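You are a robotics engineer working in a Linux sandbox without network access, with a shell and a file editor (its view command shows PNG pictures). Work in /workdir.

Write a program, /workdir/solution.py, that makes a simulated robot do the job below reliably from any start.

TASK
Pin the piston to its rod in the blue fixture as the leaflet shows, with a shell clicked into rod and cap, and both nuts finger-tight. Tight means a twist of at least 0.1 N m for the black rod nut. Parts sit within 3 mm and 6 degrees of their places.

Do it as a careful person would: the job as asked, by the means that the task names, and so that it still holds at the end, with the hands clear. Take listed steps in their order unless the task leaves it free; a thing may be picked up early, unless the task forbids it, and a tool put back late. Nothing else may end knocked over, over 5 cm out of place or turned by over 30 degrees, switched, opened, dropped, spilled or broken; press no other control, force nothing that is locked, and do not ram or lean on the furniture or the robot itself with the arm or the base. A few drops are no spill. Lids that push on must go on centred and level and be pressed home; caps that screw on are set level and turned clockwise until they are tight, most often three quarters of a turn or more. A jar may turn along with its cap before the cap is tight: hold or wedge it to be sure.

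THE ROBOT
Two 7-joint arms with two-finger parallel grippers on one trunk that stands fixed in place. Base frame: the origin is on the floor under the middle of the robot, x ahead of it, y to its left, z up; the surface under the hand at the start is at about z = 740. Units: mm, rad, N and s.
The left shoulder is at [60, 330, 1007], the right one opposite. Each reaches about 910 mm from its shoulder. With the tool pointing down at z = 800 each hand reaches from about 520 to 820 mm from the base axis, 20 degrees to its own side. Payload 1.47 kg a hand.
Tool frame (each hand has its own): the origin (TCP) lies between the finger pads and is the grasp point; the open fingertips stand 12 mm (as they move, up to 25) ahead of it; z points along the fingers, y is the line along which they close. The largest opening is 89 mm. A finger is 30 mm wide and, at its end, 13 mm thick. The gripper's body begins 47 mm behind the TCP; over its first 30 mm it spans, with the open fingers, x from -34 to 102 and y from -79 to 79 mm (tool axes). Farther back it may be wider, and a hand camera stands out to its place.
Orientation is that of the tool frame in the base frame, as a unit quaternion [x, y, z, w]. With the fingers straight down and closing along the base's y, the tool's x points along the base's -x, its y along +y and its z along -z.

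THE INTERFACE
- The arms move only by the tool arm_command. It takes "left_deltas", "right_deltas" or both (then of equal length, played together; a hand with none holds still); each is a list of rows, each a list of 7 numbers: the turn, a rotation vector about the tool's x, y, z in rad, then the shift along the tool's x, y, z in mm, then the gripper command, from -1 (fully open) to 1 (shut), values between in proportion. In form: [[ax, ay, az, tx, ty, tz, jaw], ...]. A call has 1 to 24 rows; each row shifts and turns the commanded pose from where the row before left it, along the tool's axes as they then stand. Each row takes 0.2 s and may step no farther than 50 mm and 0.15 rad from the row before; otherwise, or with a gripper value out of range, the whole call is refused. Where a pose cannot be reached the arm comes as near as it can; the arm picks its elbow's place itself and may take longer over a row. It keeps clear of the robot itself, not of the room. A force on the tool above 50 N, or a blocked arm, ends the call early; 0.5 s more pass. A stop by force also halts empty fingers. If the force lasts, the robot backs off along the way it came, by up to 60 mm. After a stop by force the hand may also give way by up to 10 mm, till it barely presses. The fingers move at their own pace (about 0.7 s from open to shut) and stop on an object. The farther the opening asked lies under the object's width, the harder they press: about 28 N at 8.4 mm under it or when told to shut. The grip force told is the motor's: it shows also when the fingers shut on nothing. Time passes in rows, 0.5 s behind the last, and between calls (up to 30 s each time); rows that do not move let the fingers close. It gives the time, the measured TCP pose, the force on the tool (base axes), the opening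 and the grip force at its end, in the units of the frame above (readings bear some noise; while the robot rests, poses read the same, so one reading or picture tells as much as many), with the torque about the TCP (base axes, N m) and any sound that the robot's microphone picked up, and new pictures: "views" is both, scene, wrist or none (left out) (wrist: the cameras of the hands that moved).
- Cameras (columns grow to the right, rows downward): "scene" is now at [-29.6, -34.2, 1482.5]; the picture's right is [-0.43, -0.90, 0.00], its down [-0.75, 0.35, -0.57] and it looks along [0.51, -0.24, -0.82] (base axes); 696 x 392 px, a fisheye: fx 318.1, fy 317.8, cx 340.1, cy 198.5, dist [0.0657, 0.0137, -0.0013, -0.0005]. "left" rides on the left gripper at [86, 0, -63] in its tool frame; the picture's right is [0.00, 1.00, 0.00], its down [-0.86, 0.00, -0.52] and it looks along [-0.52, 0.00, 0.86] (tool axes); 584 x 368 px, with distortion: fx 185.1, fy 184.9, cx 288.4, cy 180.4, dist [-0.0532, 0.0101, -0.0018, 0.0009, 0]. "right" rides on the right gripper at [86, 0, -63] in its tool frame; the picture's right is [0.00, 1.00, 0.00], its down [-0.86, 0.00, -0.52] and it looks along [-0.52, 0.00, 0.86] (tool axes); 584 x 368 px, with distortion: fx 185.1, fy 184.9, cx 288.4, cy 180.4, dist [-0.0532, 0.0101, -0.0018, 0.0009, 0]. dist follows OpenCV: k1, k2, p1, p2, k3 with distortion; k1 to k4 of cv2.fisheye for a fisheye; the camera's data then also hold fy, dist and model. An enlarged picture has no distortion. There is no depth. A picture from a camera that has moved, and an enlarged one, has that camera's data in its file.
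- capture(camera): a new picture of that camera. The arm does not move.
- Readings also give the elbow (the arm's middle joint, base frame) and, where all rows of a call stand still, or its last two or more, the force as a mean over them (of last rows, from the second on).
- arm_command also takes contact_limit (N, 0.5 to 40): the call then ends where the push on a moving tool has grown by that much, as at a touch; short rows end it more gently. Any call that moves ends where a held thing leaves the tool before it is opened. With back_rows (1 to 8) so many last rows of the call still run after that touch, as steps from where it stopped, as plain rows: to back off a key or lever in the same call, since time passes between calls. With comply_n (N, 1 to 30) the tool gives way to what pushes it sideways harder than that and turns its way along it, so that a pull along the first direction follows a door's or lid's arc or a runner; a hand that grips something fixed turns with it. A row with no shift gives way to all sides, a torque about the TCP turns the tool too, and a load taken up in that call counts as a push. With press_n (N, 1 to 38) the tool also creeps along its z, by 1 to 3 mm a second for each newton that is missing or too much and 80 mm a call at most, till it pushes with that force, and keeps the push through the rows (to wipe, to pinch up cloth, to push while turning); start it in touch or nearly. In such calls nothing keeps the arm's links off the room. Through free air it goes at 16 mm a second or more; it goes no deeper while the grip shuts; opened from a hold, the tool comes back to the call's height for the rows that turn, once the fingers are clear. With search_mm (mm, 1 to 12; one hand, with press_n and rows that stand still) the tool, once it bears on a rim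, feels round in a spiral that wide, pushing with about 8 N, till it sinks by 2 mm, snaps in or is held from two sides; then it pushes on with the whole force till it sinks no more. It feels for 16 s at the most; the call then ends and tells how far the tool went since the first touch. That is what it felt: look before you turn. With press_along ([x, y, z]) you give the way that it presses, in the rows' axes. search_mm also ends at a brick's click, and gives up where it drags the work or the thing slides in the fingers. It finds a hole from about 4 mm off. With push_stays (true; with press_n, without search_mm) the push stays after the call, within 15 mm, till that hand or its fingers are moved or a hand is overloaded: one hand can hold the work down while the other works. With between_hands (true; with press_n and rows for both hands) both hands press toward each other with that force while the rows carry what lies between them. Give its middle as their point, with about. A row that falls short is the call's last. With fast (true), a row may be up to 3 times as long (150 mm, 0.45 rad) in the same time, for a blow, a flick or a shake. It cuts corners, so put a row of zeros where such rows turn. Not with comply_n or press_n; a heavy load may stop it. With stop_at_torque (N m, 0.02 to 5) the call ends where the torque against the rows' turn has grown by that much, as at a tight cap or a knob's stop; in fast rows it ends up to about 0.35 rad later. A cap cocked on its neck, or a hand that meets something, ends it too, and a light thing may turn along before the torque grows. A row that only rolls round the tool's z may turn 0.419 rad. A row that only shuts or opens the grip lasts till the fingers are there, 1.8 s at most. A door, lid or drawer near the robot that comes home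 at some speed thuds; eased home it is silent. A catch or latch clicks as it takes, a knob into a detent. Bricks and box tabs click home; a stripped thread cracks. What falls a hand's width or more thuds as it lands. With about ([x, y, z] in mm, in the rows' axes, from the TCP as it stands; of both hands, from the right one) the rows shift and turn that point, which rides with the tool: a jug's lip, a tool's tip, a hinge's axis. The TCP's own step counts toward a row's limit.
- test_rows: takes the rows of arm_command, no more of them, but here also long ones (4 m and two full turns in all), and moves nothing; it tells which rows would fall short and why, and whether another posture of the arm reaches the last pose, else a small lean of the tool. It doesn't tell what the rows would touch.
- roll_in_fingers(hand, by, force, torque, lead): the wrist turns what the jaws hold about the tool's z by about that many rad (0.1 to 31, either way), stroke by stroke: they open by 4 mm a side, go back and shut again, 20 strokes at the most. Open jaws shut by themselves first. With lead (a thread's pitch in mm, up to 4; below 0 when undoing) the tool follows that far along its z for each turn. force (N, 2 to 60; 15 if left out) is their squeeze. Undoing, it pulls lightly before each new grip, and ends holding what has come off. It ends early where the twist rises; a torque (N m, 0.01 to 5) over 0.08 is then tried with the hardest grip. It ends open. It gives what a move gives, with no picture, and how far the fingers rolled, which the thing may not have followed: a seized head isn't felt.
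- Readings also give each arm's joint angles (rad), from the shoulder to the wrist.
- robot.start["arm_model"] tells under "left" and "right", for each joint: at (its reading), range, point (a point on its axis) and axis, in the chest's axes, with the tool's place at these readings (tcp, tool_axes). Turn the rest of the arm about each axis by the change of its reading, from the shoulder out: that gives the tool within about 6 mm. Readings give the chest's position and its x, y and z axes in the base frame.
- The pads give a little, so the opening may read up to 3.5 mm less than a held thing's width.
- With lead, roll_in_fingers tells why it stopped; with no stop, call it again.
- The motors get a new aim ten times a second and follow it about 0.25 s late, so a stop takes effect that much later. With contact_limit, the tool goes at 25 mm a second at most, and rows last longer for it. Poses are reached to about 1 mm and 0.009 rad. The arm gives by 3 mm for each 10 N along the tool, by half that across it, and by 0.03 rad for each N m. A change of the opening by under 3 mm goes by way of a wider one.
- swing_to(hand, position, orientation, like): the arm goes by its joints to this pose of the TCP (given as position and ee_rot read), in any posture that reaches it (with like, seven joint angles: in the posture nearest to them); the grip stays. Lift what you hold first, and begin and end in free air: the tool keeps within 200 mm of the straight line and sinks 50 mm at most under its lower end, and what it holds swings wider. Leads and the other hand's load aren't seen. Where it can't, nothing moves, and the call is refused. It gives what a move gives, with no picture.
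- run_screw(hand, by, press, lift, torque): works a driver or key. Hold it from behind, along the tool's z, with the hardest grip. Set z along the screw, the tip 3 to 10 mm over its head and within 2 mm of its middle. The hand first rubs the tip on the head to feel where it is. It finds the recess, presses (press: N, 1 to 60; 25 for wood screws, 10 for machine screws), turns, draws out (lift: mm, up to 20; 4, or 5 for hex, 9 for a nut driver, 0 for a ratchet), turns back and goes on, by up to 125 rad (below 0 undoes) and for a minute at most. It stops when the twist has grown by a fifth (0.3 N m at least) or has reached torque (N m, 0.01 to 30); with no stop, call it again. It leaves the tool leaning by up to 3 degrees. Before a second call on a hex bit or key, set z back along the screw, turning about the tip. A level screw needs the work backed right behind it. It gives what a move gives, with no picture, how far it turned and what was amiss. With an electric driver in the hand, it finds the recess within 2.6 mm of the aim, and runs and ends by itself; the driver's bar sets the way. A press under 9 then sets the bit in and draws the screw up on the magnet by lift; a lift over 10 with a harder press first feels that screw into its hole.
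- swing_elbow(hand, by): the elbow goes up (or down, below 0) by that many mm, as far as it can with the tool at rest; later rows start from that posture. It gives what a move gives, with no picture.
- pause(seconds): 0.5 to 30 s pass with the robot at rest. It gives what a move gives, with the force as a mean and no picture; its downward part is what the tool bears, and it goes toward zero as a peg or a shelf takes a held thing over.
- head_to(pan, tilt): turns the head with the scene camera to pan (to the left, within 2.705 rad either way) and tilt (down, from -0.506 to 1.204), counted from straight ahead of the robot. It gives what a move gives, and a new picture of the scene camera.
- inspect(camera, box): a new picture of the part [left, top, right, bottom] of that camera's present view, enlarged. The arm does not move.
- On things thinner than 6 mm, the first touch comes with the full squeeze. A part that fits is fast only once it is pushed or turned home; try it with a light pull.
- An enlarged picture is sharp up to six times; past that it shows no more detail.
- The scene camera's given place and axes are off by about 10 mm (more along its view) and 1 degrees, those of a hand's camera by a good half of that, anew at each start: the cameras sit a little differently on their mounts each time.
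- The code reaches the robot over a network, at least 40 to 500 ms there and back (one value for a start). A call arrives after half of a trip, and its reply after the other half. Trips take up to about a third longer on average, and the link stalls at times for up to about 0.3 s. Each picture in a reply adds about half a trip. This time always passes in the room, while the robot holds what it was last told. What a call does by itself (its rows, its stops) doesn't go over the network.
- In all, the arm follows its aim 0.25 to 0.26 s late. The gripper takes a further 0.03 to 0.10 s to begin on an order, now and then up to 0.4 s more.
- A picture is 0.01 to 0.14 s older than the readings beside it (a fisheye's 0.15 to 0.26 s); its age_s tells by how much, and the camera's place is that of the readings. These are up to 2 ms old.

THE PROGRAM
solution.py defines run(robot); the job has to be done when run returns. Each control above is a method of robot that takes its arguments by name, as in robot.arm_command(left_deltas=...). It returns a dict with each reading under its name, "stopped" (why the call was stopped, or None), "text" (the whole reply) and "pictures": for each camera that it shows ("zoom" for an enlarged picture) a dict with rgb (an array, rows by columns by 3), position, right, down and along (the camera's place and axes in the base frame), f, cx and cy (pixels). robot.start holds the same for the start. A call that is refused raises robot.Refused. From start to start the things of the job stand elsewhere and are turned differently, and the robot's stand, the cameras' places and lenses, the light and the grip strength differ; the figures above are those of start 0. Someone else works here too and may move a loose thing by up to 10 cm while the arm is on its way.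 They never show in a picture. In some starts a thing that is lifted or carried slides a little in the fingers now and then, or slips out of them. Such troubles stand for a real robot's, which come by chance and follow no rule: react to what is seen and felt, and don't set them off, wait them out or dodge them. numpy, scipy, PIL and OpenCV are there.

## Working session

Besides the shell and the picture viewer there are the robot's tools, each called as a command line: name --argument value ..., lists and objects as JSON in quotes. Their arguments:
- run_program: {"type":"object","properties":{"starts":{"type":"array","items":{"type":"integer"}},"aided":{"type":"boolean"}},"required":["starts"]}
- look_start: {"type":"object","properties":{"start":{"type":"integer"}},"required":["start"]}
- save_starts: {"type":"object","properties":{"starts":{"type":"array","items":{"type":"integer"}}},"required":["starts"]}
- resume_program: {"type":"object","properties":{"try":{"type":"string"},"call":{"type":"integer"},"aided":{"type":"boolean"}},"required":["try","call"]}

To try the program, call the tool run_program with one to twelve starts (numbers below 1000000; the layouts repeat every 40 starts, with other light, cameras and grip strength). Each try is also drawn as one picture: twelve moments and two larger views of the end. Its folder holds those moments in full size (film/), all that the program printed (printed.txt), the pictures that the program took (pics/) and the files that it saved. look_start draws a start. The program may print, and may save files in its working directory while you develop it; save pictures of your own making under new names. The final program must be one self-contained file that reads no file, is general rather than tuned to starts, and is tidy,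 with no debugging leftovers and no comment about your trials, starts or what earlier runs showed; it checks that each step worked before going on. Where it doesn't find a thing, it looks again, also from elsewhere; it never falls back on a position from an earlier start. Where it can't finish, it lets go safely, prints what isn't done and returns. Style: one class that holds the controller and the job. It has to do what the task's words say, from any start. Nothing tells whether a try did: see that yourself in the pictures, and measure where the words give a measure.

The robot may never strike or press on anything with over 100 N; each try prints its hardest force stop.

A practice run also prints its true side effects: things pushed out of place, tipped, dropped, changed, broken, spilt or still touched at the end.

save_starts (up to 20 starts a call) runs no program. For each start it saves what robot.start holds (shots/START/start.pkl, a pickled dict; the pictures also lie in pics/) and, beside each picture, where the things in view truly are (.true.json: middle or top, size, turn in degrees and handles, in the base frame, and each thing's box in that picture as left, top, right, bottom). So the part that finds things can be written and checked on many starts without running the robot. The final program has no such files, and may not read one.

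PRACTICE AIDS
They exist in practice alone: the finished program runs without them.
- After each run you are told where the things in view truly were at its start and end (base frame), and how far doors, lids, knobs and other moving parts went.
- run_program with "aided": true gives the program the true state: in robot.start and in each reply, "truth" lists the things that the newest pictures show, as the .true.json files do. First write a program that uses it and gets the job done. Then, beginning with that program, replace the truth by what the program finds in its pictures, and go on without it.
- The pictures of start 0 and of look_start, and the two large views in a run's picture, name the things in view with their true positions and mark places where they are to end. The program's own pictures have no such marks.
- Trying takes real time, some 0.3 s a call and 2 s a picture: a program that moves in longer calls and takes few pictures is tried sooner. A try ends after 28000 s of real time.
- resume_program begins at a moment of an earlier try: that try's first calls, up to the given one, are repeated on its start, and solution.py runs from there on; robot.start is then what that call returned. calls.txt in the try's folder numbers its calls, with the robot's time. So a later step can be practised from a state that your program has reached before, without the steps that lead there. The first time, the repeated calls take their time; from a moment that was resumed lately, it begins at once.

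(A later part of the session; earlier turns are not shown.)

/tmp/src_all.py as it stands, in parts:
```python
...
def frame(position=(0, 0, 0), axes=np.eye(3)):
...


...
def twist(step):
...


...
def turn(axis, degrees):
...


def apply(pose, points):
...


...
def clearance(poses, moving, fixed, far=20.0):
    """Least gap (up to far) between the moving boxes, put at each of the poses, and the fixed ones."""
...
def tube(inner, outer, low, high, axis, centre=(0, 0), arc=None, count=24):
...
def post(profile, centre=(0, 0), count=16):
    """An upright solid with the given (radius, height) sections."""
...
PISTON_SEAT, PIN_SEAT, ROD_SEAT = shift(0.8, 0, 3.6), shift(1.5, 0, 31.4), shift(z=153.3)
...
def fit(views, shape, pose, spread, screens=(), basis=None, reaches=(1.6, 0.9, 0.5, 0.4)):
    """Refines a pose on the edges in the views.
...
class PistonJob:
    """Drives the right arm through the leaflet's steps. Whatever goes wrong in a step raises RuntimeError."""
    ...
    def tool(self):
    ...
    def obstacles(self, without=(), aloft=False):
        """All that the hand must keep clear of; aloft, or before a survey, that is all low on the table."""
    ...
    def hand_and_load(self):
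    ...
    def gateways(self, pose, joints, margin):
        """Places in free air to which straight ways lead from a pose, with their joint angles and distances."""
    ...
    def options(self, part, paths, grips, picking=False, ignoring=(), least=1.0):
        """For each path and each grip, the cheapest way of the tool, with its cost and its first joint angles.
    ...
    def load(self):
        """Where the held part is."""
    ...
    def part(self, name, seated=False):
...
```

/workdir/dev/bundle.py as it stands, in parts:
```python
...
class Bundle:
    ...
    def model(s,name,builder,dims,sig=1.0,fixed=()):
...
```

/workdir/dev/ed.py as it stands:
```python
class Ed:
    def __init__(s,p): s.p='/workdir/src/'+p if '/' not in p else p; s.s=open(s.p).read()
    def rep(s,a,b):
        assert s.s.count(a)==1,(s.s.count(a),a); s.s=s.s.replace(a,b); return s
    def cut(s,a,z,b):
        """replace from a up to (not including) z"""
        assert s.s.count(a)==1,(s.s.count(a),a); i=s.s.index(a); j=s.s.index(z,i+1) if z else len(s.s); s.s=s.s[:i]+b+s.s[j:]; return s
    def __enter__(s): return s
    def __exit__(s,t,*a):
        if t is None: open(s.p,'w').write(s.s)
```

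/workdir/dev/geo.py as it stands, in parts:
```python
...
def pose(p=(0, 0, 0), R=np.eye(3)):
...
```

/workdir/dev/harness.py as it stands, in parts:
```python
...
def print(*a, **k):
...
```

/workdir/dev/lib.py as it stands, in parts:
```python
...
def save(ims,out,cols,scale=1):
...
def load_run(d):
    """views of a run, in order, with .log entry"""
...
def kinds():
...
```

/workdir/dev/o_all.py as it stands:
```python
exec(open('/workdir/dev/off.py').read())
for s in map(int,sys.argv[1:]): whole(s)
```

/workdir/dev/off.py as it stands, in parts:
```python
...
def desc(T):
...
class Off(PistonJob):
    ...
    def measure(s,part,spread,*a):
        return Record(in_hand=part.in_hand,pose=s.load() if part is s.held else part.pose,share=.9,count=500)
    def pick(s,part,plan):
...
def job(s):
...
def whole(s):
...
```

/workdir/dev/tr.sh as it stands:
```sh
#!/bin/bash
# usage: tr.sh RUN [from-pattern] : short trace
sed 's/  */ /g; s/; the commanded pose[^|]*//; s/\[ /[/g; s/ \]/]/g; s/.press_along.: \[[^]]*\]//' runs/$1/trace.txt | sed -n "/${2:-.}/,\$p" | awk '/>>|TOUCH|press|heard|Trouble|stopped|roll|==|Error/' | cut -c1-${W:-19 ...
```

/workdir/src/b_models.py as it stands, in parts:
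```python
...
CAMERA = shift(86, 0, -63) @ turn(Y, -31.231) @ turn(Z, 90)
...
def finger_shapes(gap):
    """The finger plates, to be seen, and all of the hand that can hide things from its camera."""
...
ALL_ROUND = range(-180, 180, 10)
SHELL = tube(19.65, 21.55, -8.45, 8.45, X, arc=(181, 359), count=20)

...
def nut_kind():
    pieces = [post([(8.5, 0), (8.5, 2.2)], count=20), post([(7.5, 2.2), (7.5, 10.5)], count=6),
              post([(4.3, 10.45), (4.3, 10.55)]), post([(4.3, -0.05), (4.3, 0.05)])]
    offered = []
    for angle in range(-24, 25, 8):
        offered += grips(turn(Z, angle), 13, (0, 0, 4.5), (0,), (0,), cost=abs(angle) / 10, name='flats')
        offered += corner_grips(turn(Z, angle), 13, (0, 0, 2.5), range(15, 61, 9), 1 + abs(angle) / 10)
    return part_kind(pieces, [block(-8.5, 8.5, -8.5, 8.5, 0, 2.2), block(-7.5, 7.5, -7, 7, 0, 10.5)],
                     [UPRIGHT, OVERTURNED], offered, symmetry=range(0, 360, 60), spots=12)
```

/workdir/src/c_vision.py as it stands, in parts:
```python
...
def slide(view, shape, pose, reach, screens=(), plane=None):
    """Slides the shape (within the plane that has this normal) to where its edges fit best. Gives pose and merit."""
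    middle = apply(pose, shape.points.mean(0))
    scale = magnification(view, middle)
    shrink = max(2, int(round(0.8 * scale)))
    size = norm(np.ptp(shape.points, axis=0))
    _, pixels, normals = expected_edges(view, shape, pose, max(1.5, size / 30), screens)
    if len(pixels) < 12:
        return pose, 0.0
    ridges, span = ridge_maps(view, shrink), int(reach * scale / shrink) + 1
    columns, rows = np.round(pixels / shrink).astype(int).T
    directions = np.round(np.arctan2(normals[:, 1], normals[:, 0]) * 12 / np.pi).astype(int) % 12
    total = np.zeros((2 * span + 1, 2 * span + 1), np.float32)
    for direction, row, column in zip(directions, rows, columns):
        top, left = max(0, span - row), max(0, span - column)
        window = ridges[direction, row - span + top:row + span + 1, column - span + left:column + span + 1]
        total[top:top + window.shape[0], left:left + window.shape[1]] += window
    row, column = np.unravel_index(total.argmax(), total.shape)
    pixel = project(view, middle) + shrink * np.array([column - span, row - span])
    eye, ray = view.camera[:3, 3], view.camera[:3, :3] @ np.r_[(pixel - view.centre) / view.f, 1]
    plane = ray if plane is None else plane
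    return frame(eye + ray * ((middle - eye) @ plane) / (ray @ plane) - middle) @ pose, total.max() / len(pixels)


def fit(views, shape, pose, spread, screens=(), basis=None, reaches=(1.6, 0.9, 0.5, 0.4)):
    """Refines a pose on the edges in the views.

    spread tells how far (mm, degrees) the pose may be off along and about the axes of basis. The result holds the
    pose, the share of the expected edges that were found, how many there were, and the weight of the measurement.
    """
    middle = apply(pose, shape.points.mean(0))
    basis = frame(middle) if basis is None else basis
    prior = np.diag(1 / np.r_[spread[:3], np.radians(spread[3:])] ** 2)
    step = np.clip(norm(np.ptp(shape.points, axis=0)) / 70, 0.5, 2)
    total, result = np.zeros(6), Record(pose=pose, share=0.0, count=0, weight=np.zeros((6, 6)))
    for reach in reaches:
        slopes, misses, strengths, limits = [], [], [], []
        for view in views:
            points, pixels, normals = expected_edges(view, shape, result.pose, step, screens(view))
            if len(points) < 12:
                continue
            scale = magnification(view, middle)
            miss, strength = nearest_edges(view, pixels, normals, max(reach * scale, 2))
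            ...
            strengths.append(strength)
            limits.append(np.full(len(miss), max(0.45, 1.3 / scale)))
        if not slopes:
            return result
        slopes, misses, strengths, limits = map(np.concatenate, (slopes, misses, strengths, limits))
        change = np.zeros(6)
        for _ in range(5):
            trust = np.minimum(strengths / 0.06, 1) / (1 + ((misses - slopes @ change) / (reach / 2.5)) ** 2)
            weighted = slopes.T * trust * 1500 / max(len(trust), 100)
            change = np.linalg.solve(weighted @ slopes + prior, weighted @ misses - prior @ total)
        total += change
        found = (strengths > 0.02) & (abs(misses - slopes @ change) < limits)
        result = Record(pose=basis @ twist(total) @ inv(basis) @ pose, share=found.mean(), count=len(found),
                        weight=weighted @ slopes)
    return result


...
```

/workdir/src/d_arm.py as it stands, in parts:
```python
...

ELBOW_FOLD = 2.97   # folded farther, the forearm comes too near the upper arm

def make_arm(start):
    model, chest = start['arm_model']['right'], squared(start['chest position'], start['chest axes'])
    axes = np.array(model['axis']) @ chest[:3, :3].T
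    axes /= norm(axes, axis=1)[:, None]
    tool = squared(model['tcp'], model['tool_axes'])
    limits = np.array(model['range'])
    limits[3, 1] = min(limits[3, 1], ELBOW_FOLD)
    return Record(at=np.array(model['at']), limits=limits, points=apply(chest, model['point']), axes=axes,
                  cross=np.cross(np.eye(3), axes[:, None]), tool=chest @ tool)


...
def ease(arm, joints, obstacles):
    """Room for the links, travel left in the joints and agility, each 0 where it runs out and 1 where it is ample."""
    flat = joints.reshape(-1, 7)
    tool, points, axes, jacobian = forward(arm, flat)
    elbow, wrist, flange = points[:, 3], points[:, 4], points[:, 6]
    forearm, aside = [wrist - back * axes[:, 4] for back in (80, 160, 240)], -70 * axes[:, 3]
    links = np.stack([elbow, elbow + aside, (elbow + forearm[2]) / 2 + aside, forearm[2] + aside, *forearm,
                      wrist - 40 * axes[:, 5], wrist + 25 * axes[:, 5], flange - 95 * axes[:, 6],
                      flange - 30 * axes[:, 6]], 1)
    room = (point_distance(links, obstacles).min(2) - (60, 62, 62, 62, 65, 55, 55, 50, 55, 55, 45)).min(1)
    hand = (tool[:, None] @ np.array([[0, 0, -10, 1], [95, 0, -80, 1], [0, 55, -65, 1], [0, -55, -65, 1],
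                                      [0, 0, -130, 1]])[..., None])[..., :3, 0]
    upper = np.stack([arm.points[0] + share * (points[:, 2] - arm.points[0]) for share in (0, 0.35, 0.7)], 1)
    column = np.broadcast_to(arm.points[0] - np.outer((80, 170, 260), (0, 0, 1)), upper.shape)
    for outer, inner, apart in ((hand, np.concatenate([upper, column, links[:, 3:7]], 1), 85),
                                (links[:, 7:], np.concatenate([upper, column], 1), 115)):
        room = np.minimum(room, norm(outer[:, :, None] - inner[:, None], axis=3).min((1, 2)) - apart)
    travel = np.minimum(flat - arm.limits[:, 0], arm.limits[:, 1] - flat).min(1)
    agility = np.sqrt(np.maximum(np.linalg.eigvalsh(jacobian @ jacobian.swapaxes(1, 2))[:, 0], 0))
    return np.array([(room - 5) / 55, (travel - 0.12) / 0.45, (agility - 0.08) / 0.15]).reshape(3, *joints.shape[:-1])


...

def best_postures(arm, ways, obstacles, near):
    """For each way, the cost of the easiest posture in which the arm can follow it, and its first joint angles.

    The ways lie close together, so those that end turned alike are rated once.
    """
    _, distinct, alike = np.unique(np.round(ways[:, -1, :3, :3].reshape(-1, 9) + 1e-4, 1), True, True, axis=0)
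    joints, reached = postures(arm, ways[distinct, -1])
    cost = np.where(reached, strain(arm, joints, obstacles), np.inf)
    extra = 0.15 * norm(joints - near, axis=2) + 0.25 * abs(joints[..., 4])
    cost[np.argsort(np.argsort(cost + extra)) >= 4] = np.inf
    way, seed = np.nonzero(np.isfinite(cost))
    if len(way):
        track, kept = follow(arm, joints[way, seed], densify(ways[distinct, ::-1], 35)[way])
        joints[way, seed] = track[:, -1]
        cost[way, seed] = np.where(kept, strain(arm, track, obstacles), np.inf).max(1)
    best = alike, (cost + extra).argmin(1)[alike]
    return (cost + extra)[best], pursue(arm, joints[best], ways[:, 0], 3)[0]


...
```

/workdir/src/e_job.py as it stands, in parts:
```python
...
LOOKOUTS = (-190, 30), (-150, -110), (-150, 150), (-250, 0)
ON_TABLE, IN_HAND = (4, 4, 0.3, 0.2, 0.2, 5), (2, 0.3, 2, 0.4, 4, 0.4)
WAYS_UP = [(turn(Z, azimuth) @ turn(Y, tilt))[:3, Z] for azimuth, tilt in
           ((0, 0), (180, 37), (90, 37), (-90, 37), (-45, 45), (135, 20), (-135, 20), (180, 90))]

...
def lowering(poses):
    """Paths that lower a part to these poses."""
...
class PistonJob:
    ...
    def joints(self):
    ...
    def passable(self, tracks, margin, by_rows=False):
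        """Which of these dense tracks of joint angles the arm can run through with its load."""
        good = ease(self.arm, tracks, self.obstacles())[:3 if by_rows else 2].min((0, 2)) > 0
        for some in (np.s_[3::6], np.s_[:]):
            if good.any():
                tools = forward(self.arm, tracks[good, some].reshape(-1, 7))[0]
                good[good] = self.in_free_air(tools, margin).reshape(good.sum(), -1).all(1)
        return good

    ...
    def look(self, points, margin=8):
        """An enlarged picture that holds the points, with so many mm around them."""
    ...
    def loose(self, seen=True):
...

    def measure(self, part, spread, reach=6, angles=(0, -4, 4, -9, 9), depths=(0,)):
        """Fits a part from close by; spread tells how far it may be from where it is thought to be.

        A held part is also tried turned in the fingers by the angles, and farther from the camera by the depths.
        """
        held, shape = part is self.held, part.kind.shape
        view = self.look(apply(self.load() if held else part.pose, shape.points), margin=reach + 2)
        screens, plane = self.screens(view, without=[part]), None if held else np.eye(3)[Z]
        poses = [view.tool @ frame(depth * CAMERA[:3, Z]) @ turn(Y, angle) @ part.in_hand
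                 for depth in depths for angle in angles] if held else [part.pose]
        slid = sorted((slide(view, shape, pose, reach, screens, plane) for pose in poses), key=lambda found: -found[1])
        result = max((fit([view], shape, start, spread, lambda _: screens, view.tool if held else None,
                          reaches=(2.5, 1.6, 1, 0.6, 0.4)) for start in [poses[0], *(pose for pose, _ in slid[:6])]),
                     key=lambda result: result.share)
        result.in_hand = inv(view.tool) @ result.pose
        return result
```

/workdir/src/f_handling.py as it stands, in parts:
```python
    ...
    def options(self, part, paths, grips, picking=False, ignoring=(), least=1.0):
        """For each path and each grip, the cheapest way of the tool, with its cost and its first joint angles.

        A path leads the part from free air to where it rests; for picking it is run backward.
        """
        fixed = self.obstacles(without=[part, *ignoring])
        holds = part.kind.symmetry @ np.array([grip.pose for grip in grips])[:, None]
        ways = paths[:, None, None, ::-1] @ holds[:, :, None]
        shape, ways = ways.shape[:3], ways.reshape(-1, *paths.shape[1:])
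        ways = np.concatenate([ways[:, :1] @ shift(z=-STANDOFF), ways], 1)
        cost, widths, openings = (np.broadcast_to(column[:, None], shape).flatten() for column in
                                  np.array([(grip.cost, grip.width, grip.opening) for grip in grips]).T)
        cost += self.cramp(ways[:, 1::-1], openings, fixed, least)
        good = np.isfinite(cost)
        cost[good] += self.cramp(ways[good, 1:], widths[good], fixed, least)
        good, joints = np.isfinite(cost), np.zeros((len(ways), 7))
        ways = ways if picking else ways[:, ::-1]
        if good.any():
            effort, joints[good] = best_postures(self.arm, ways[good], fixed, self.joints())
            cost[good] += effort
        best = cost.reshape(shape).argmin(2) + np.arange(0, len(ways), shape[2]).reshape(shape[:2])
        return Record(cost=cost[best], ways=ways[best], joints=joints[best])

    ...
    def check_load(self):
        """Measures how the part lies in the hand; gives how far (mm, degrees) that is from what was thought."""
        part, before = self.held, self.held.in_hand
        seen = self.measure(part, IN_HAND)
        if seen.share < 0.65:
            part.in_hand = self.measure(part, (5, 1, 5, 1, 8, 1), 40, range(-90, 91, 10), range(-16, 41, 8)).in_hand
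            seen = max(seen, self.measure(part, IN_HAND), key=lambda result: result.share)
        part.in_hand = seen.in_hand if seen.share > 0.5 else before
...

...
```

```bash
cd /workdir && grep -h -B3 -E "left the tool|thud" runs/020_*/trace.txt | grep -v inspect | sed 's/  */ /g' | cut -c1-170 | head -30; echo; W=180 bash dev/tr.sh 020_start20 "line_rod3" | grep -v survey | sed -E 's/ \[\(\[.*//' | head -70
```

```text
 glide err [-0.14 -0.44 -0.53 0.27 -0.01 0.06]
 [353] t484 arm_c n11 {'contact_limit': 3} at [ 1.36 34.53 222.49] F[-0.6 -0.8 1.2] M[-0.01 -0.01 0.03] gap 12.8 stopped in row 8 : TOUCH; the commanded pose now lies on 
>> felt True nut [ 0.17 32.65 193.16 0.04 0.21 0.29]
 [354] t503 roll_ n0 {'by': 25, 'lead': 1.25, 'torque': 0.2} at [ 3.56 34.23 220.49] F[-0.3 -0.2 0.7] M[ 0. -0.01 -0.02] gap 0.0 heard: thud | fingers rolled: 3.84 | stro
--
 glide err [-0.05 -0.74 0.2 0.1 -0.11 -0.26]
 [418] t584 arm_c n12 {'contact_limit': 3} at [ -0.12 -32.04 221.79] F[-0.8 0.7 -0.3] M[ 0. 0.02 -0.01] gap 12.8 stopped in row 9 : TOUCH; the commanded pose now lies on 
>> felt True nut [ -0.93 -31.98 192.06 0.12 0.08 0.54]
 [419] t588 roll_ n0 {'by': 25, 'lead': 1.25, 'torque': 0.2} at [ 2.38 -33.14 224.49] F[-0.5 -0.2 1.1] M[-0.01 -0.02 0.02] gap 13.2 heard: pop, thud | fingers rolled: 0.7
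--
>> hand shell share 1.00 n188 change [ 0.58 0.18 -0.29 0.15 0.17 -0.2 ] at [-219.11 167.27 61.9 -0.14 -0.27 162. ] [([-218.9, 167.2, 51.7], -108.0, 0), ([-218.1, 49.2, 10
 [162] t259 arm_c n1 at [-219.61 167.29 85.06] F[-0.7 0.7 0. ] M[0.02 0.03 0.02] gap 16.8 
 [163] t260 swing n0 at [-39.39 0.38 226.35] F[-0.1 -0.4 0.3] M[ 0.02 0.02 -0.01] gap 0.1 dq 0.01 q [ 0.04 0.11 -0.02 1.91 -0.01 1.13 -1.54] heard: thud
Trouble: the shell has slipped.
 [164] t261 arm_c n1 at [-39.39 0.48 226.35] F[ 0.3 0.3 -0.2] M[0.01 0.03 0. ] gap 0.1 stopped in row 1 : the held thing left the tool; the commanded pose is now the meas
--
 [184] t296 arm_c n2 at [-137.93 -0.28 74.15] F[-0.2 0.3 -0.8] M[-0.02 -0.02 0.02] gap 43.5 
>> hand shell share 0.99 n341 change [ 0.43 -0.29 -0.46 -0.01 -0.16 0.1 ] at [-140.18 -3.64 62.01 -0.14 0.14 59.92] [([-140.1, -4.0, 51.7], 150.0, 1), ([-218.1, 49.2, 10.
 [186] t300 arm_c n7 {'contact_limit': 5} at [-137.76 -2.18 39.95] F[-0.2 -0.1 0.2] M[ 0.03 -0.01 0.02] gap 0.0 stopped in row 7 : the held thing left the tool; the comma
--
>> wide cap share 0.94 n587 change [21.18 -0.28 37.68 -0.15 -0.15 0.06] at [-203.06 17.72 9.32 -23.51 87.78 23.38] [([-216.1, 10.2, 11.4], 120.0, 90)]
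>> hand cap share 0.96 n587 change [ 0.64 -0.48 1.26 -0.01 0.17 -0.04] at [-202.72 17.91 9.66 -23.48 87.55 23.41] [([-216.1, 10.2, 11.4], 120.0, 90)]
 [297] t417 arm_c n5 at [-206.03 15.58 64.98] F[-0.5 -0.7 1.8] M[ 0. 0.01 -0.03] gap 0.1 stopped in row 1 : the held thing left the tool; the commanded pose is now the me
--
 glide err [-0.13 0.89 0.49 -0.08 -0.1 0.22]
 [389] t545 arm_c n12 {'contact_limit': 3} at [ 2.83 34.94 224.14] F[-0.3 -0.4 1.2] M[ 0.02 0. -0.02] gap 12.9 stopped in row 9 : TOUCH; the commanded pose now lies on th
>> felt True nut [ 0.05 34.42 192.89 -0.2 -0.04 -0.16]
 [390] t564 roll_ n0 {'by': 25, 'lead': 1.25, 'torque': 0.2} at [ 3.13 35.84 220.94] F[ 0. 0.8 -0.1] M[ 0.04 0. -0.04] gap 0.1 heard: thud | fingers rolled: 2.793 | strok

== snapshot line_rod3 call 169
>> plan shell cost 1.7 edges t0a-58U -> t1a91U 0.4s
>> see shell share 1.00 n275 change [0.06 -0.52 -0.11 -0.01 0.01 0.73] at [-234. 77.82 21.44 -0.01 -0.02 -147.66]
>> hand shell share 1.00 n168 change [0.54 0.17 -0.52 -0.16 0.37 -0.35] at [-233.39 77.44 62.47 -0.02 -0.54 -147.51]
>> hand shell share 1.00 n188 change [0.5 -0.12 -0.14 0.03 0.07 -0.05] at [1.35 -0.13 221.62 -0.18 0.72 0.8]
>> see rod share 0.80 n214 change [1.18 -1.14 0.95 0.3 -0.35 0.07] at [0.48 -0.56 153.63 0.3 0.24 0.72]
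 [194] t272 arm_c n15 {'contact_limit': 3} at [0.09 -0.26 163.23] F[-0.4 -0.4 0.6] M[-0.03 0.02 -0.01] gap 16.9 stopped in row 12 : TOUCH
>> felt True shell [-0.07 -2.32 159.7 0.12 0.18 0.35]
 [198] t279 arm_c n16 {'contact_limit': 4} at [1.19 1.64 168.63] F[-0.2 -1.2 0.6] M[0.01 0.01 0.] gap 0.1 heard: snap | stopped in row 13 : TOUCH
 [199] t282 arm_c n15 {'press_n': 25, } at [3.89 -0.27 165.53] F[-7.5 -4.9 25.4] M[0.03 0.21 0.02] gap 0.1 
>> see shell share 0.97 n212 change [-0.78 0.55 1.02 -0.36 -0.26 -0.73] at [-0.29 -0.01 154.65 -0.06 -0.02 -0.01]
== snapshot line_cap4 call 202
>> plan shell cost 1.2 edges t0a107U -> t0a71U 0.3s
>> see shell share 1.00 n275 change [0.18 0.84 -0.13 0.05 0.01 0.64] at [-258.82 227.47 21.42 -0.01 0.07 -162.24]
>> hand shell share 1.00 n159 change [0.7 -0.15 -0.69 0.06 0.29 0.08] at [-259.59 228.04 61.52 -0.08 0.48 -162.32]
>> hand shell share 1.00 n165 change [0.17 -0.22 0.34 0.07 -0.01 -0.27] at [-194.67 169.08 98.36 -0.2 0.16 161.17]
>> see cap share 0.92 n285 change [0.35 0.11 -0.01 -0.02 -0.02 0.02] at [-194.9 168.93 28.14 -0.03 0.03 161.]
 [228] t316 arm_c n15 {'contact_limit': 3} at [-195.21 168.07 38.84] F[0.5 0.6 0.] M[0.04 -0.01 -0.03] gap 16.6 stopped in row 12 : TOUCH
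>> felt True shell [-194.91 168.58 34.71 -0.13 0.3 160.72]
 [232] t322 arm_c n17 {'contact_limit': 4} at [-195.6 169.77 42.04] F[0.3 1.1 0.1] M[-0.01 0. 0.] gap 0.0 heard: snap | stopped in row 14 : TOUCH
 [233] t326 arm_c n15 {'press_n': 25, } at [-193.9 169.57 40.24] F[-8.5 -5.4 22.1] M[0.12 0.11 0.06] gap 0.0 
>> see shell share 1.00 n231 change [1.19 0.69 1.38 0.08 0.01 0.] at [-193.7 169.62 29.52 -0. -0.08 161.]
== snapshot seat_cap4 call 236
>> plan cap cost 11.0 t60a-19U -> LAY[-184.98 24.05 10. -69.23 69.31 69.23] 3.0s
>> see cap share 0.95 n589 change [0.43 -0.52 0.31 -0.01 0. 0.01] at [-194.45 169.25 28.46 0. 0.02 160.95]
>> hand cap share 0.94 n619 change [0.65 -0.23 -0.07 -0.24 0.22 0.05] at [-194.84 168.46 68.18 -0.19 -0.1 160.79]
>> hand cap share 0.99 n622 change [0.49 -0.07 0.5 0.04 0.15 -0.01] at [-183.72 22.37 50.92 -68.97 69.39 68.75]
 [263] t365 arm_c n9 {'contact_limit': 2} at [-184.79 22.46 24.39] F[-0.3 0. -2.8] M[0.07 -0.01 0.] gap 80.0 stopped in row 8 : TOUCH
>> felt True cap [-184.78 25.23 10.21 -69.47 69.07 69.14]
>> plan cap cost 4.4 t0a90U -> t90a1D 0.4s
>> see cap share 0.99 n570 change [0.14 0.15 -0.05 -0.02 -0.02 0.09] at [-184.67 25.82 9.95 -69.41 69.22 69.37]
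>> hand cap share 0.97 n570 change [-0.15 0.19 0.16 0.08 0.85 0.11] at [-184.2 27.56 49.63 -68.95 68.59 69.88]
>> hand cap share 0.98 n570 change [0.19 0.09 -0.21 0.19 -0.27 0.15] at [1.01 -0.08 213.31 -1.1 179.93 1.]
>> see rod share 1.00 n154 change [-1.05 0.86 -0.42 -0.18 -0.33 -0.64] at [-0.56 0.3 153.22 0.12 -0.1 0.08]
 [294] t407 arm_c n9 {'contact_limit': 5} at [-6.11 1.17 171.59] F[0.5 0.3 0.1] M[0.08 0.01 0.03] gap 80.1 stopped in row 9 : TOUCH
>> felt True cap [0.14 1.22 153.9 -0.18 179.69 0.23]
>> see cap share 1.00 n364 change [0.38 1.02 0.08 -0.09 0.04 0.29] at [-0.19 1.32 153.3 -0.59 179.94 0.05]
== snapshot lambda5 call 297
>> plan nut cost 12.1 t51a34U -> LAY[-170. -5. 0.05 0. 0. -0.07] 3.0s
>> see nut share 0.97 n389 change [0.29 -0.25 -0.06 0.02 -0.02 0.36] at [15.14 291.89 -0.01 0.01 -0.03 34.67]
>> hand nut share 1.00 n305 change [0.23 -0.06 0.56 0.12 -0.16 0.04] at [13. 291.58 39.45 0.17 0.34 34.78]
>> hand nut share 1.00 n306 change [0.26 -0.13 0.11 0.35 0.06 -0.09] at [-170.12 -6.24 40.53 -0.08 -0.21 0.34]
 [326] t452 arm_c n10 {'contact_limit': 2} at [-161.2 8.23 28.69] F[0.9 0.4 -0.5] M[-0.02 0. -0.02] gap 13.3 stopped in row 9 : TOUCH
>> felt True nut [-168.73 -4.89 -0.26 -0.06 -0.19 -0.21]
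>> plan nut cost 4.5 flats t0a4U -> t0a0U 2.3s
>> see nut share 0.99 n384 change [0.03 -0.27 -0.05 0. 0. -1.38] at [-169.23 -5.66 -0. 0. 0. 2.41]
>> hand nut share 0.97 n240 change [-1.65 0.37 0.11 -0.06 3.33 0.1] at [-169.72 -5.88 38.03 0.38 -3.32 2.34]
>> hand nut share 0.99 n242 change [-0.12 0.06 0.48 0.03 -0.24 -0.03] at [-0.27 33.55 219.58 -0.55 -0.04 -0.06]
>> see rod share 0.81 n224 change [0.62 -0.12 0.01 -0.35 0.32 0.15] at [0.05 0.18 153.23 -0.23 0.23 0.23]
 [353] t484 arm_c n11 {'contact_limit': 3} at [1.36 34.53 222.49] F[-0.6 -0.8 1.2] M[-0.01 -0.01 0.03] gap 12.8 stopped in row 8 : TOUCH
>> felt True nut [0.17 32.65 193.16 0.04 0.21 0.29]
 [354] t503 roll_ n0 {'by': 25, 'lead': 1.25, 'torque': 0.2} at [3.56 34.23 220.49] F[-0.3 -0.2 0.7] M[0. -0.01 -0.02] gap 0.0 heard: thud | fingers rolled: 3.84 | strokes: 2 | sto
 [355] t505 roll_ n0 {'by': 25, 'lead': 1.25, 'torque': 0.2} at [3.56 34.23 220.49] F[0.2 0.7 -0.3] M[0.01 -0.01 -0.02] gap 0.0 fingers rolled: 0.0 | strokes: 0 | stopped: the jaws
 [356] t508 roll_ n0 {'by': 25, 'lead': 1.25, 'torque': 0.2} at [3.56 34.23 220.49] F[0.2 0. 0.5] M[0. -0.02 -0.01] gap 0.0 fingers rolled: 0.0 | strokes: 0 | stopped: the jaws are
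 [357] t510 roll_ n0 {'by': 25, 'lead': 1.25, 'torque': 0.2} at [3.56 34.23 220.49] F[0.3 0.3 0.3] M[0.03 -0.01 -0.03] gap 0.0 fingers rolled: 0.0 | strokes: 0 | stopped: the jaws 
 [358] t512 roll_ n0 {'by': 25, 'lead': 1.25, 'torque': 0.2} at [3.56 34.13 220.49] F[0.7 0.1 0.2] M[-0.02 -0.03 0.02] gap 0.0 fingers rolled: 0.0 | strokes: 0 | stopped: the jaws 
>> see nut share 0.52 n413 change [-0.13 2.44 -1.02 0.05 0.26 4.22] at [1.95 34.69 190.16 -1.67 -1.6 -35.19]
== snapshot lambda6 call 361
>> plan nut cost 14.3 t51a-52U -> LAY[-170. -5. 0.05 0. 0. -0.07] 3.4s
>> see nut share 1.00 n410 change [-0.17 -0.35 -0. -0.01 0.01 0.37] at [64.49 73.9 0.05 -0.01 0.01 -67.82]
>> hand nut share 0.96 n193 change [-1.59 0.61 1.05 -0.35 2.4 -0.23] at [65.69 72.7 38.27 -0.98 -2.3 -67.62]
>> hand nut share 0.93 n207 change [-1.83 0.19 -1.11 -0.01 4.17 -0.02] at [-173.26 -6.47 39.74 -4.22 1.2 -0.]
>> hand nut share 0.97 n193 change [1.32 0.27 1.62 -0.06 -3.27 -0.01] at [-169.86 -4.38 40.17 3.01 -1.04 -0.31]
>> hand nut share 0.90 n259 change [-0.93 0.56 -1.33 -0.06 3.93 -0.05] at [-169.34 -6.17 40.03 -3.74 1.28 0.22]
Trouble: the nut lies badly in the hand.
>> hand nut share 0.90 n192 change [0.71 0.32 0.67 -0.07 -1.25 0.07] at [-169.29 -5.89 39.84 -2.37 0.79 0.19]
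>> hand nut share 0.95 n193 change [1.51 -0.05 1.44 0.04 -2.69 -0.07] at [-170.93 -5.37 41.39 2.75 -0.64 -0.14]
 [390] t550 arm_c n9 {'contact_limit': 2} at [-165.69 9.45 30.79] F[-0.5 -0.7 0.] M[-0.04 0.01 -0.02] gap 13.4 stopped in row 9 : TOUCH
>> felt True nut [-169.6 -4.26 -1.4 0.17 0.05 -0.26]
>> plan nut cost 4.6 flats t0a13U -> t0a0U 2.0s
```

```bash
cd /workdir && grep -A14 "^  \[418\]" runs/020_start20/trace.txt | sed 's/  */ /g; s/; the commanded pose[^|]*//' | cut -c1-420; cat > /tmp/a.py <<'EOF'
exec(open('/workdir/dev/lib.py').read())
V=load_run('runs/020_start20')
ims=[]
for v in V[-3:]:
    print(v.tag,v.rgb.shape); ims.append(cv2.resize(np.clip(v.rgb*1.5,0,255).astype(np.uint8),None,fx=500/v.rgb.shape[1],fy=500/v.rgb.shape[1]))
save(ims,'/tmp/m.png',3)
EOF
python3 /tmp/a.py
```

```text
 [418] t584 arm_c n12 {'contact_limit': 3} at [ -0.12 -32.04 221.79] F[-0.8 0.7 -0.3] M[ 0. 0.02 -0.01] gap 12.8 stopped in row 9 : TOUCH
>> felt True nut [ -0.93 -31.98 192.06 0.12 0.08 0.54]
 [419] t588 roll_ n0 {'by': 25, 'lead': 1.25, 'torque': 0.2} at [ 2.38 -33.14 224.49] F[-0.5 -0.2 1.1] M[-0.01 -0.02 0.02] gap 13.2 heard: pop, thud | fingers rolled: 0.716 | strokes: 1 | stopped: it has come off its thread and is still held
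 [420] t661 roll_ n0 {'by': 25, 'lead': 1.25, 'torque': 0.2} at [ 2.38 -35.64 223.09] F[0.5 0.1 0. ] M[-0.01 0. -0.04] gap 21.1 fingers rolled: 11.659 | strokes: 8
 [421] t721 roll_ n0 {'by': 25, 'lead': 1.25, 'torque': 0.2} at [ 3.18 -35.04 221.59] F[-0.5 0.1 0. ] M[ 0.01 0.01 -0.02] gap 20.8 fingers rolled: 9.477 | strokes: 7
 [422] t782 roll_ n0 {'by': 25, 'lead': 1.25, 'torque': 0.2} at [ 3.18 -32.74 218.79] F[-0.5 1. -0.7] M[0. 0.03 0.01] gap 20.3 fingers rolled: 10.123 | strokes: 8
 [423] t821 roll_ n0 {'by': 25, 'lead': 1.25, 'torque': 0.2} at [ 2.48 -33.84 222.49] F[ 0.5 0.8 -0.4] M[ 0. -0.02 0.01] gap 0.0 fingers rolled: 1.937 | strokes: 3 | stopped: the grip shut on nothing
 [424] t822 arm_c n1 at [ 2.38 -33.84 222.39] F[ 0.9 -0.2 -0.1] M[-0.01 0.02 0.02] gap 23.6 
 [425] t823 arm_c n5 at [ 1.48 -34.04 287.29] F[0.2 0.8 0.3] M[0.02 0.01 0. ] gap 23.6 
 [426] inspect see nut
>> see nut share 0.76 n384 change [-0.59 -5.61 0.63 0.27 -0.35 3.41] at [ 2.21 -38.01 193.42 2.13 0.14 -76.42] [([104.3, 149.2, 6.0], -110.0, 0), ([1.0, -33.7, 192.0], 67.0, 3)]
 [427] t827 swing n0 at [-131.05 30.92 348.6 ] F[-0.8 0.1 0.5] M[0.01 0. 0.02] gap 23.6 dq 0.03 q [-0.53 -0.31 0.64 2.02 0.17 1.12 0.06] 
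The job is done.
wall 1174.4350142478943 cpu 91.373129728
hand nut (372, 584, 3)
see rod (372, 584, 3)
see nut (372, 584, 3)
```

View /tmp/m.png

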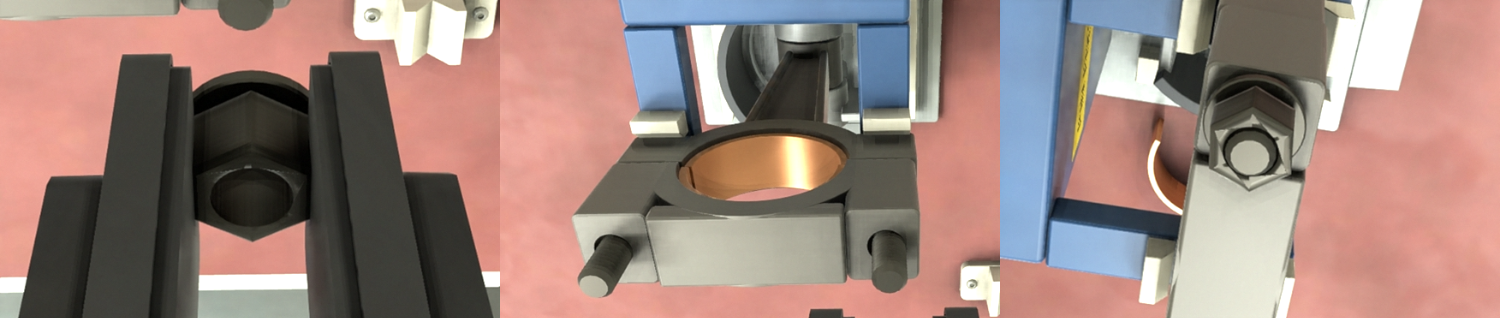

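```bash
cd /workdir && python3 - <<'EOF'
exec(open('/workdir/dev/ed.py').read())
with Ed('b_models.py') as e:
    e.rep('''[post([(8.5, 0), (8.5, 2.2)], count=20), post([(7.5, 2.2), (7.5, 10.5)], count=6),
              post([(4.3, 10.45), (4.3, 10.55)]), post([(4.3, -0.05), (4.3, 0.05)])]''','''[post([(8.4, 0), (8.4, 2.1)], count=20), post([(7.42, 2.1), (7.42, 10.55)], count=6),
              post([(4.4, 10.5), (4.4, 10.6)]), post([(4.4, -0.05), (4.4, 0.05)])]''')
EOF
cat > dev/inhand.py <<'EOF'
exec(open('/workdir/dev/lib.py').read())
R={}
for d in sorted(sum([glob.glob(f'runs/{p}_*') for p in sys.argv[1:]],[])):
    V=load_run(d)
    for a,v in zip(V,V[1:]):
        if v.tag.startswith('hand') and a.tag=='see '+v.tag[5:]:
            n,_,h,_=v.log['parts'][v.log['part']]; k=kinds()[n]
            scr=[(finger_shapes(v.gap).whole,v.tool)]
            r=fit([v],k.shape,v.tool@h,(3,1,3,.4,1,.4),lambda _:scr,v.tool,reaches=(2.5,1.6,1,.6,.4,.4))
            if r.share<.7: continue
            m0=apply(h,k.middle); m1=apply(inv(v.tool)@r.pose,k.middle); los=m0-CAMERA[:3,3]; los/=norm(los)
            R.setdefault(n,[]).append([(m1-m0)@los,(m1-m0)@np.cross([0,1,0],los),(m1-m0)[1],norm(m0-CAMERA[:3,3])])
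for n,a in R.items(): a=np.array(a); print(n,len(a),'median',np.median(a,0),'sd',a.std(0)[:3],a[:,0])
EOF
python3 dev/inhand.py 020 019; python3 -c "
import pickle;print(pickle.load(open('/workdir/shots/0/start.pkl','rb'))['arm_model']['right']['range'])"; grep -h REFUSED runs/020_*/trace.txt | sed -E "s/.*'like': (\[[^]]*\]).*from (\[[^]]*\]).*/\2 -> \1/; s/  */ /g"
```

```text
piston 11 median [  0.28  -0.19  -0.02 114.61] sd [0.39 0.2  0.07] [ 0.46  0.43  0.28 -0.72  0.41 -0.08 -0.18 -0.33 -0.3   0.43  0.37]
rod 16 median [ 0.48 -0.27 -0.14 97.78] sd [0.51 0.37 0.19] [1.11 1.5  1.7  1.8  0.52 0.68 0.7  0.39 0.18 0.27 0.34 0.49 0.47 0.38 0.39 0.46]
pin 8 median [  0.59   0.14   0.03 148.44] sd [0.97 0.33 0.38] [ 1.74  1.36 -1.7   1.06  0.71  0.36  0.39  0.47]
shell 15 median [ -0.5    0.02   0.07 116.23] sd [0.41 0.16 0.09] [-0.29 -0.05 -0.4  -0.42 -0.03 -1.   -1.32 -0.55 -0.68 -0.53  0.4  -0.5  -0.72 -0.53  0.04]
cap 10 median [  0.29  -0.03   0.03 113.69] sd [0.35 0.34 0.04] [ 0.01  0.29  0.21  0.52  0.59 -0.11  1.19  0.28  0.29  0.62]
nut 11 median [  1.71  -0.08   0.1  122.51] sd [1.35 0.49 0.1 ] [ 0.32  1.51  1.42  1.73 -0.65 -1.01  2.57  2.15  3.69  2.58  1.71]
[[-3.05433, 3.05433], [-2.02458, 2.05949], [-3.05433, 3.05433], [-0.05236, 3.15905], [-3.05433, 3.05433], [-1.65806, 3.10669], [-3.05433, 3.05433]]
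[-0.54 -0.39 0.71 2.59 -1.35 0.22 -0.17] -> [-1.004, -0.445, 0.994, 2.479, -2.374, -0.577, -0.204]
[-0.54 -0.39 0.71 2.59 -1.35 0.22 -0.17] -> [-0.771, -0.416, 0.852, 2.533, -1.86, -0.181, -0.189]
[-0.29 0.39 1.23 2.13 2.68 -0.93 -0.39] -> [0.404, 0.222, 0.11, 2.043, 1.374, 0.114, -0.945]
[ 0.02 0.32 0.72 2.09 1.98 -0.43 -0.62] -> [0.404, 0.222, 0.11, 2.043, 1.374, 0.114, -0.945]
[-0.32 0.6 1.05 1.98 2.2 -0.66 -2.4 ] -> [-0.131, 0.226, 0.506, 2.235, 1.198, 0.226, -2.55]
[-0.27 0.43 0.84 2.13 1.62 -0.25 -2.4 ] -> [-0.131, 0.226, 0.506, 2.235, 1.198, 0.226, -2.55]
[ 1.16 0.44 -0.93 2.04 -1.31 -0.32 0.65] -> [1.683, 0.268, -1.104, 2.264, -0.134, 0.612, 1.243]
[ 1.16 0.44 -0.93 2.04 -1.31 -0.32 0.65] -> [1.422, 0.356, -1.016, 2.151, -0.72, 0.145, 0.945]
[ 0.07 -0.44 0. 2.71 0.1 0.24 0.97] -> [-0.562, 0.361, 0.63, 2.822, 0.091, -1.29, 2.921]
[ 0.99 0.08 -0.65 2.5 -1.38 0.54 0.05] -> [0.884, 0.324, -1.029, 2.232, -2.448, -0.478, -0.644]
[ 0.85 -0.12 -0.52 2.63 -2.38 0.43 0.44] -> [0.802, 0.51, -0.939, 2.021, -2.343, -0.591, -0.662]
[ 1.1 0.45 -1.13 2.05 -2.64 -0.95 0.72] -> [0.596, 0.416, -0.558, 1.775, -1.317, 0.156, 1.196]
[ 0.88 0.45 -0.89 1.91 -1.95 -0.42 0.94] -> [0.596, 0.416, -0.558, 1.775, -1.317, 0.156, 1.196]
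```

```bash
cd /workdir && python3 - <<'EOF'
exec(open('/workdir/dev/ed.py').read())
with Ed('b_models.py') as e:
    e.rep("tube(19.65, 21.55, -8.45, 8.45,","tube(19.7, 21.62, -8.45, 8.45,")
with Ed('c_vision.py') as e:
    e.rep("    step = np.clip(norm(np.ptp(shape.points, axis=0)) / 70, 0.5, 2)\n","    size = norm(np.ptp(shape.points, axis=0))\n    step, credit = np.clip(size / 70, 0.5, 2), min(12 * size, 1500)\n")
    e.rep("trust * 1500 / max","trust * credit / max")
with Ed('d_arm.py') as e:
    e.rep('''    limits = np.array(model['range'])
    limits[3, 1] = min(limits[3, 1], ELBOW_FOLD)
    return Record(at=np.array(model['at']), limits=limits, points=apply(chest, model['point']), axes=axes,
                  cross=np.cross(np.eye(3), axes[:, None]), tool=chest @ tool)''','''    return Record(at=np.array(model['at']), limits=np.array(model['range']), points=apply(chest, model['point']),
                  axes=axes, cross=np.cross(np.eye(3), axes[:, None]), tool=chest @ tool)''')
    e.rep("ELBOW_FOLD = 2.97   # folded farther, the forearm comes too near the upper arm","ELBOW_FOLD = 2.85   # with the elbow folded farther, the arm moves by rows but does not swing")
    e.rep('''    """Room for the links, travel left in the joints and agility, each 0 where it runs out and 1 where it is ample."""''',
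          '''    """The elbow's fold, room for the links, travel in the joints and agility: 0 where they run out, 1 where ample."""''')
    e.cut("    return np.array([(room - 5)","def best_postures",'''    margins = (ELBOW_FOLD - flat[:, 3]) / 0.15, (room - 5) / 55, (travel - 0.12) / 0.45, (agility - 0.08) / 0.15
    return np.array(margins).reshape(4, *joints.shape[:-1])


def strain(arm, joints, obstacles, least):
    """How awkward each posture is; infinite where it leaves less than the least margin."""
    margins = ease(arm, joints, obstacles)
    cost = 3 * (np.maximum(1 - margins[1:], 0) ** 2).sum(0) + np.maximum(1 - margins[0], 0)
    return np.where(margins[1:].min(0) < least, np.inf, cost)


''')
    e.rep("def best_postures(arm, ways, obstacles, near):","def best_postures(arm, ways, obstacles, near, least=0.05):")
    e.rep("strain(arm, joints, obstacles), np.inf)","strain(arm, joints, obstacles, least), np.inf)")
    e.rep("strain(arm, track, obstacles), np.inf)","strain(arm, track, obstacles, least), np.inf)")
with Ed('e_job.py') as e:
    e.rep("[:3 if by_rows else 2]","[:4 if by_rows else 3]")
    e.cut("    def measure(self",None,'''    def measure(self, part, spread, reach=6, angles=(0, -4, 4, -9, 9), depths=(0,)):
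        """Fits a part from close by; spread tells how far it may be from where it is thought to be.

        Failing that it is sought within reach: a held part also turned by the angles and moved off by the depths.
        """
        held, shape = part is self.held, part.kind.shape
        view = self.look(apply(self.load() if held else part.pose, shape.points), margin=reach + 2)
        screens, plane = self.screens(view, without=[part]), None if held else np.eye(3)[Z]
        poses = [view.tool @ frame(depth * CAMERA[:3, Z]) @ turn(Y, angle) @ part.in_hand
                 for depth in depths for angle in angles] if held else [part.pose]
        slid = sorted((slide(view, shape, pose, reach, screens, plane) for pose in poses), key=lambda found: -found[1])
        starts = [(view.tool @ part.in_hand if held else part.pose, spread)]
        starts += [(pose, SLID if held else spread) for pose, _ in slid[:6]]
        results = [fit([view], shape, *start, lambda _: screens, view.tool if held else None,
                       reaches=(2.5, 1.6, 1, 0.6, 0.4)) for start in starts]
        result = max(results, key=lambda result: result.share + 0.06 * (result is results[0]))
        result.in_hand = inv(view.tool) @ result.pose
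        return result
''')
    e.rep("ON_TABLE, IN_HAND = (4, 4, 0.3, 0.2, 0.2, 5), (2, 0.3, 2, 0.4, 4, 0.4)\n","ON_TABLE, IN_HAND, SLID = (4, 4, 0.3, 0.2, 0.2, 5), (0.4, 0.3, 0.4, 0.4, 0.6, 0.4), (2, 0.3, 2, 0.4, 4, 0.4)\n")
with Ed('f_handling.py') as e:
    e.rep("self.measure(part, (5, 1, 5, 1, 8, 1), 40,","self.measure(part, IN_HAND, 40,")
    e.rep("best_postures(self.arm, ways[good], fixed, self.joints())","best_postures(self.arm, ways[good], fixed, self.joints(), 0.05 * least)")
with Ed('/workdir/dev/off.py') as e:
    e.rep("        return Record(in_hand=part.in_hand,pose=s.load() if part is s.held else part.pose,share=.9,count=500)",
"""        if part is s.held: part.in_hand=twist(s.random.normal(0,[.3,.1,.3,.002,.006,.002]))@part.in_hand
        return Record(in_hand=part.in_hand,pose=s.load() if part is s.held else part.pose,share=.9,count=500)""")
EOF
python3 dev/o_all.py 32 13 0 37 1
```

```text
32  |piston 11sk:t50a-35U>t50a0U |rod d1 12en:t10a17U>L 8en:t30a-60U>t60a-0D D2 |pin 6en:t20a180D>t20a-0D D1 |push |shell1 2ed:t0a104U>t0a-90U |shell2 1:t20a-97D>t20a-180D D1 6ed:t0a-109U>t0a-0U |cap 14:t60a-90U>L D1 6:t30a-120U>t60a0D |nut1 8fl:t0a68U>t0a0U |nut2 5fl:t0a36U>t0a0U 35s n255
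13  |piston 11sk:t50a-5D>t50a0D |rod 9en:t0a165U>t90a0D |pin 6en:t20a180D>t20a-0D D0 D2 |push |shell1 1ed:t0a97U>t0a-90U |shell2 2ed:t0a64U>t0a112U |cap 19:t20a-158D>L 15:t60a-120U>L D1 8:t30a120U>t60a0D |nut1 4fl:t0a2U>t0a0U |nut2 9fl:t0a146U>t0a0U d1 D1 29s n238
0  |piston 9sk:t40a-169U>t40a0U |rod 8en:t15a174U>t75a0D |pin 6en:t20a180D>t20a-0D D0 D2 |push |shell1 1ed:t0a108U>t0a-90U |shell2 2ed:t0a90U>t0a71U |cap 17:t10a161D>L 14:t60a-120U>L 6:t30a120D>t60a0U |nut1 8fl:t0a-145U>t0a0U |nut2 5fl:t0a-2U>t0a0U 29s n241
37  |piston 4sk:t50a-13D>t50a0D |rod 11:t20a-6D>L 5en:t0a60U>t90a0D D2 |pin d1 5en:t20a180D>t20a-0D D2 |push |shell1 1ed:t0a95U>t0a90U |shell2 1ed:t0a94U>t0a58U |cap 11:t60a-32U>L 4:t0a120U>t90a-0D D2 |nut1 d2 6fl:t0a-153U>t0a0U |nut2 5fl:t0a-171U>t0a0U FAIL RuntimeError('no clear way leads there') 29s n234
1  |piston 7sk:t60a-99U>t60a0U FAIL RuntimeError('no clear way leads there') 2s n13
```

```bash
cd /workdir && cat > dev/why.py <<'EOF'
exec(open('/workdir/dev/off.py').read())
def travel(s,target,joints):
    try: PistonJob.travel(s,target,joints)
    except RuntimeError:
        for m in (14,6):
            o=s.gateways(s.tool(),s.joints(),m); i=s.gateways(target,joints,m); print('gateways',m,o[2],i[2])
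        for n,q,T in (('from',s.joints(),s.tool()),('to',joints,target)): print(n,q,ease(s.arm,q[None],s.obstacles())[:,0],desc(T),(inv(s.bench)@T)[:3,3],clearance(T[None],s.hand_and_load(),s.obstacles()))
        raise
Off.travel=travel
for s in map(int,sys.argv[1:]): whole(s)
EOF
python3 dev/why.py 1 37
```

```text
gateways 14 [ 40  90 140 190 240  20  70 120 170 220  30  80 130 180  30  80 130 180 230  30  80 130 180 230  30 140 190 240  20  70 120 170 220  20  70 120 170 220] []
gateways 6 [ 30  80 130 180 230  20  70 120 170 220  20  70 120 170  20  70 120 170 220  20  70 120 170 220  20  70 130 180 230  20  70 120 170 220  20  70 120 170 220] []
from [ 1.32  0.57 -0.7   2.15 -0.37  1.33  2.53] [4.68 1.43 0.9  2.24] t60a-99U [-153.38   20.42   76.29] [20.]
to [ 0.14  0.57  0.17  2.89  0.3  -1.37  0.  ] [-0.27  0.77  0.33  1.44] t60a-0U [-78.36  -0.01  81.96] [20.]
1  |piston 7sk:t60a-99U>t60a0U FAIL RuntimeError('no clear way leads there') 3s n13
gateways 14 [] [  0  50 100 150  50 100 150  50 100 150 200  50 100 150  50 100 150  50 100  50 100 150 200  50 100 150 200  50 100 150]
gateways 6 [] [  0  50 100 150  50 100 150  50 100 150 200  50 100 150  50 100 150  50 100  50 100 150 200  50 100 150 200  50 100 150]
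from [ 0.43  0.92 -0.8   1.41  0.69  1.11  2.5 ] [9.61 0.59 0.97 1.45] t0a-171U [  42.   -134.5    69.08] [9.79]
to [ 0.63  0.53 -0.79  1.42  0.38  1.35 -0.18] [9.54 2.03 3.   1.24] t0a0U [  0.31 -31.65 248.51] [20.]
37  |piston 4sk:t50a-13D>t50a0D |rod 11:t20a-6D>L 5en:t0a60U>t90a0D D2 |pin d1 5en:t20a180D>t20a-0D D2 |push |shell1 1ed:t0a95U>t0a90U |shell2 1ed:t0a94U>t0a58U |cap 11:t60a-32U>L 4:t0a120U>t90a-0D D2 |nut1 d2 6fl:t0a-153U>t0a0U |nut2 5fl:t0a-171U>t0a0U FAIL RuntimeError('no clear way leads there') 26s n234
```

```bash
cd /workdir && python3 - <<'EOF'
exec(open('/workdir/dev/ed.py').read())
with Ed('d_arm.py') as e:
    e.rep("+ np.maximum(1 - margins[0], 0)\n","+ np.maximum(1 - margins[0], 0) + 5 * (margins[0] < 0.1)\n")
with Ed('e_job.py') as e:
    e.rep("((0, 0), (180, 37), (90, 37), (-90, 37), (-45, 45), (135, 20), (-135, 20), (180, 90))","((0, 0), (180, 37), (90, 37), (-90, 37), (-45, 45), (135, 20), (-135, 20), (90, 9), (180, 90))")
EOF
cat > /tmp/a.py <<'EOF'
exec(open('/workdir/dev/off.py').read())
for s in range(40):
    j=job(s); j.surveyed=True; out=''
    near=[p for p in j.parts if p.name in('cap','shell','nut') and norm((inv(j.bench)@p.pose)[:2,3])<170]
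    for stage in (0,1):
        if stage:
            for p,T in zip((j.parts[0],j.parts[1],j.parts[3]),(PISTON_SEAT,ROD_SEAT,PIN_SEAT)): p.pose=j.bench@T; p.seated=True
        for p in near:
            c=j.options(p,lowering(p.pose[None]),p.kind.grips,True,[q for q in j.loose() if q is not p]).cost[0]
            if stage: out+=f" {p.name}{(inv(j.bench)@p.pose)[:2,3].round()} {p.c0.min():.0f}/{np.isfinite(p.c0).sum()} -> {c.min():.0f}/{np.isfinite(c).sum()};" if c.min()>p.c0.min()+1 or np.isfinite(c).sum()<5 else ''
            p.c0=c
    if out: print(s,out)
EOF
python3 /tmp/a.py; python3 dev/why.py 1 37
```

```text
1  cap[67. 78.] 4/2 -> inf/0;
30  nut[85. 84.] 3/6 -> 6/2;
gateways 14 [ 40  90 140 190 240  20  70 120 170 220  30  80 130 180  30  80 130 180 230  30  80 130 180 230  30 140 190 240  20  70 120 170 220  20  70 120 170 220  20  70 120 170 220] []
gateways 6 [ 30  80 130 180 230  20  70 120 170 220  20  70 120 170  20  70 120 170 220  20  70 120 170 220  20  70 130 180 230  20  70 120 170 220  20  70 120 170 220  20  70 120 170 220] []
from [ 1.32  0.57 -0.7   2.15 -0.37  1.33  2.53] [4.68 1.43 0.9  2.24] t60a-99U [-153.38   20.42   76.29] [20.]
to [ 0.14  0.57  0.17  2.89  0.3  -1.37  0.  ] [-0.27  0.77  0.33  1.44] t60a-0U [-78.36  -0.01  81.96] [20.]
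1  |piston 12sk:t60a-99U>t60a0U FAIL RuntimeError('no clear way leads there') 4s n13
37  |piston 4sk:t50a-13D>t50a0D |rod 11:t20a-6D>L 5en:t0a60U>t90a0D D2 |pin d1 5en:t20a180D>t20a-0D D2 |push |shell1 1ed:t0a95U>t0a90U |shell2 1ed:t0a94U>t0a58U |cap 11:t60a-32U>L 4:t0a120U>t90a-0D D2 |nut1 d2 6fl:t0a-153U>t0a0U |nut2 5fl:t0a-171U>t0a0U 36s n246
```

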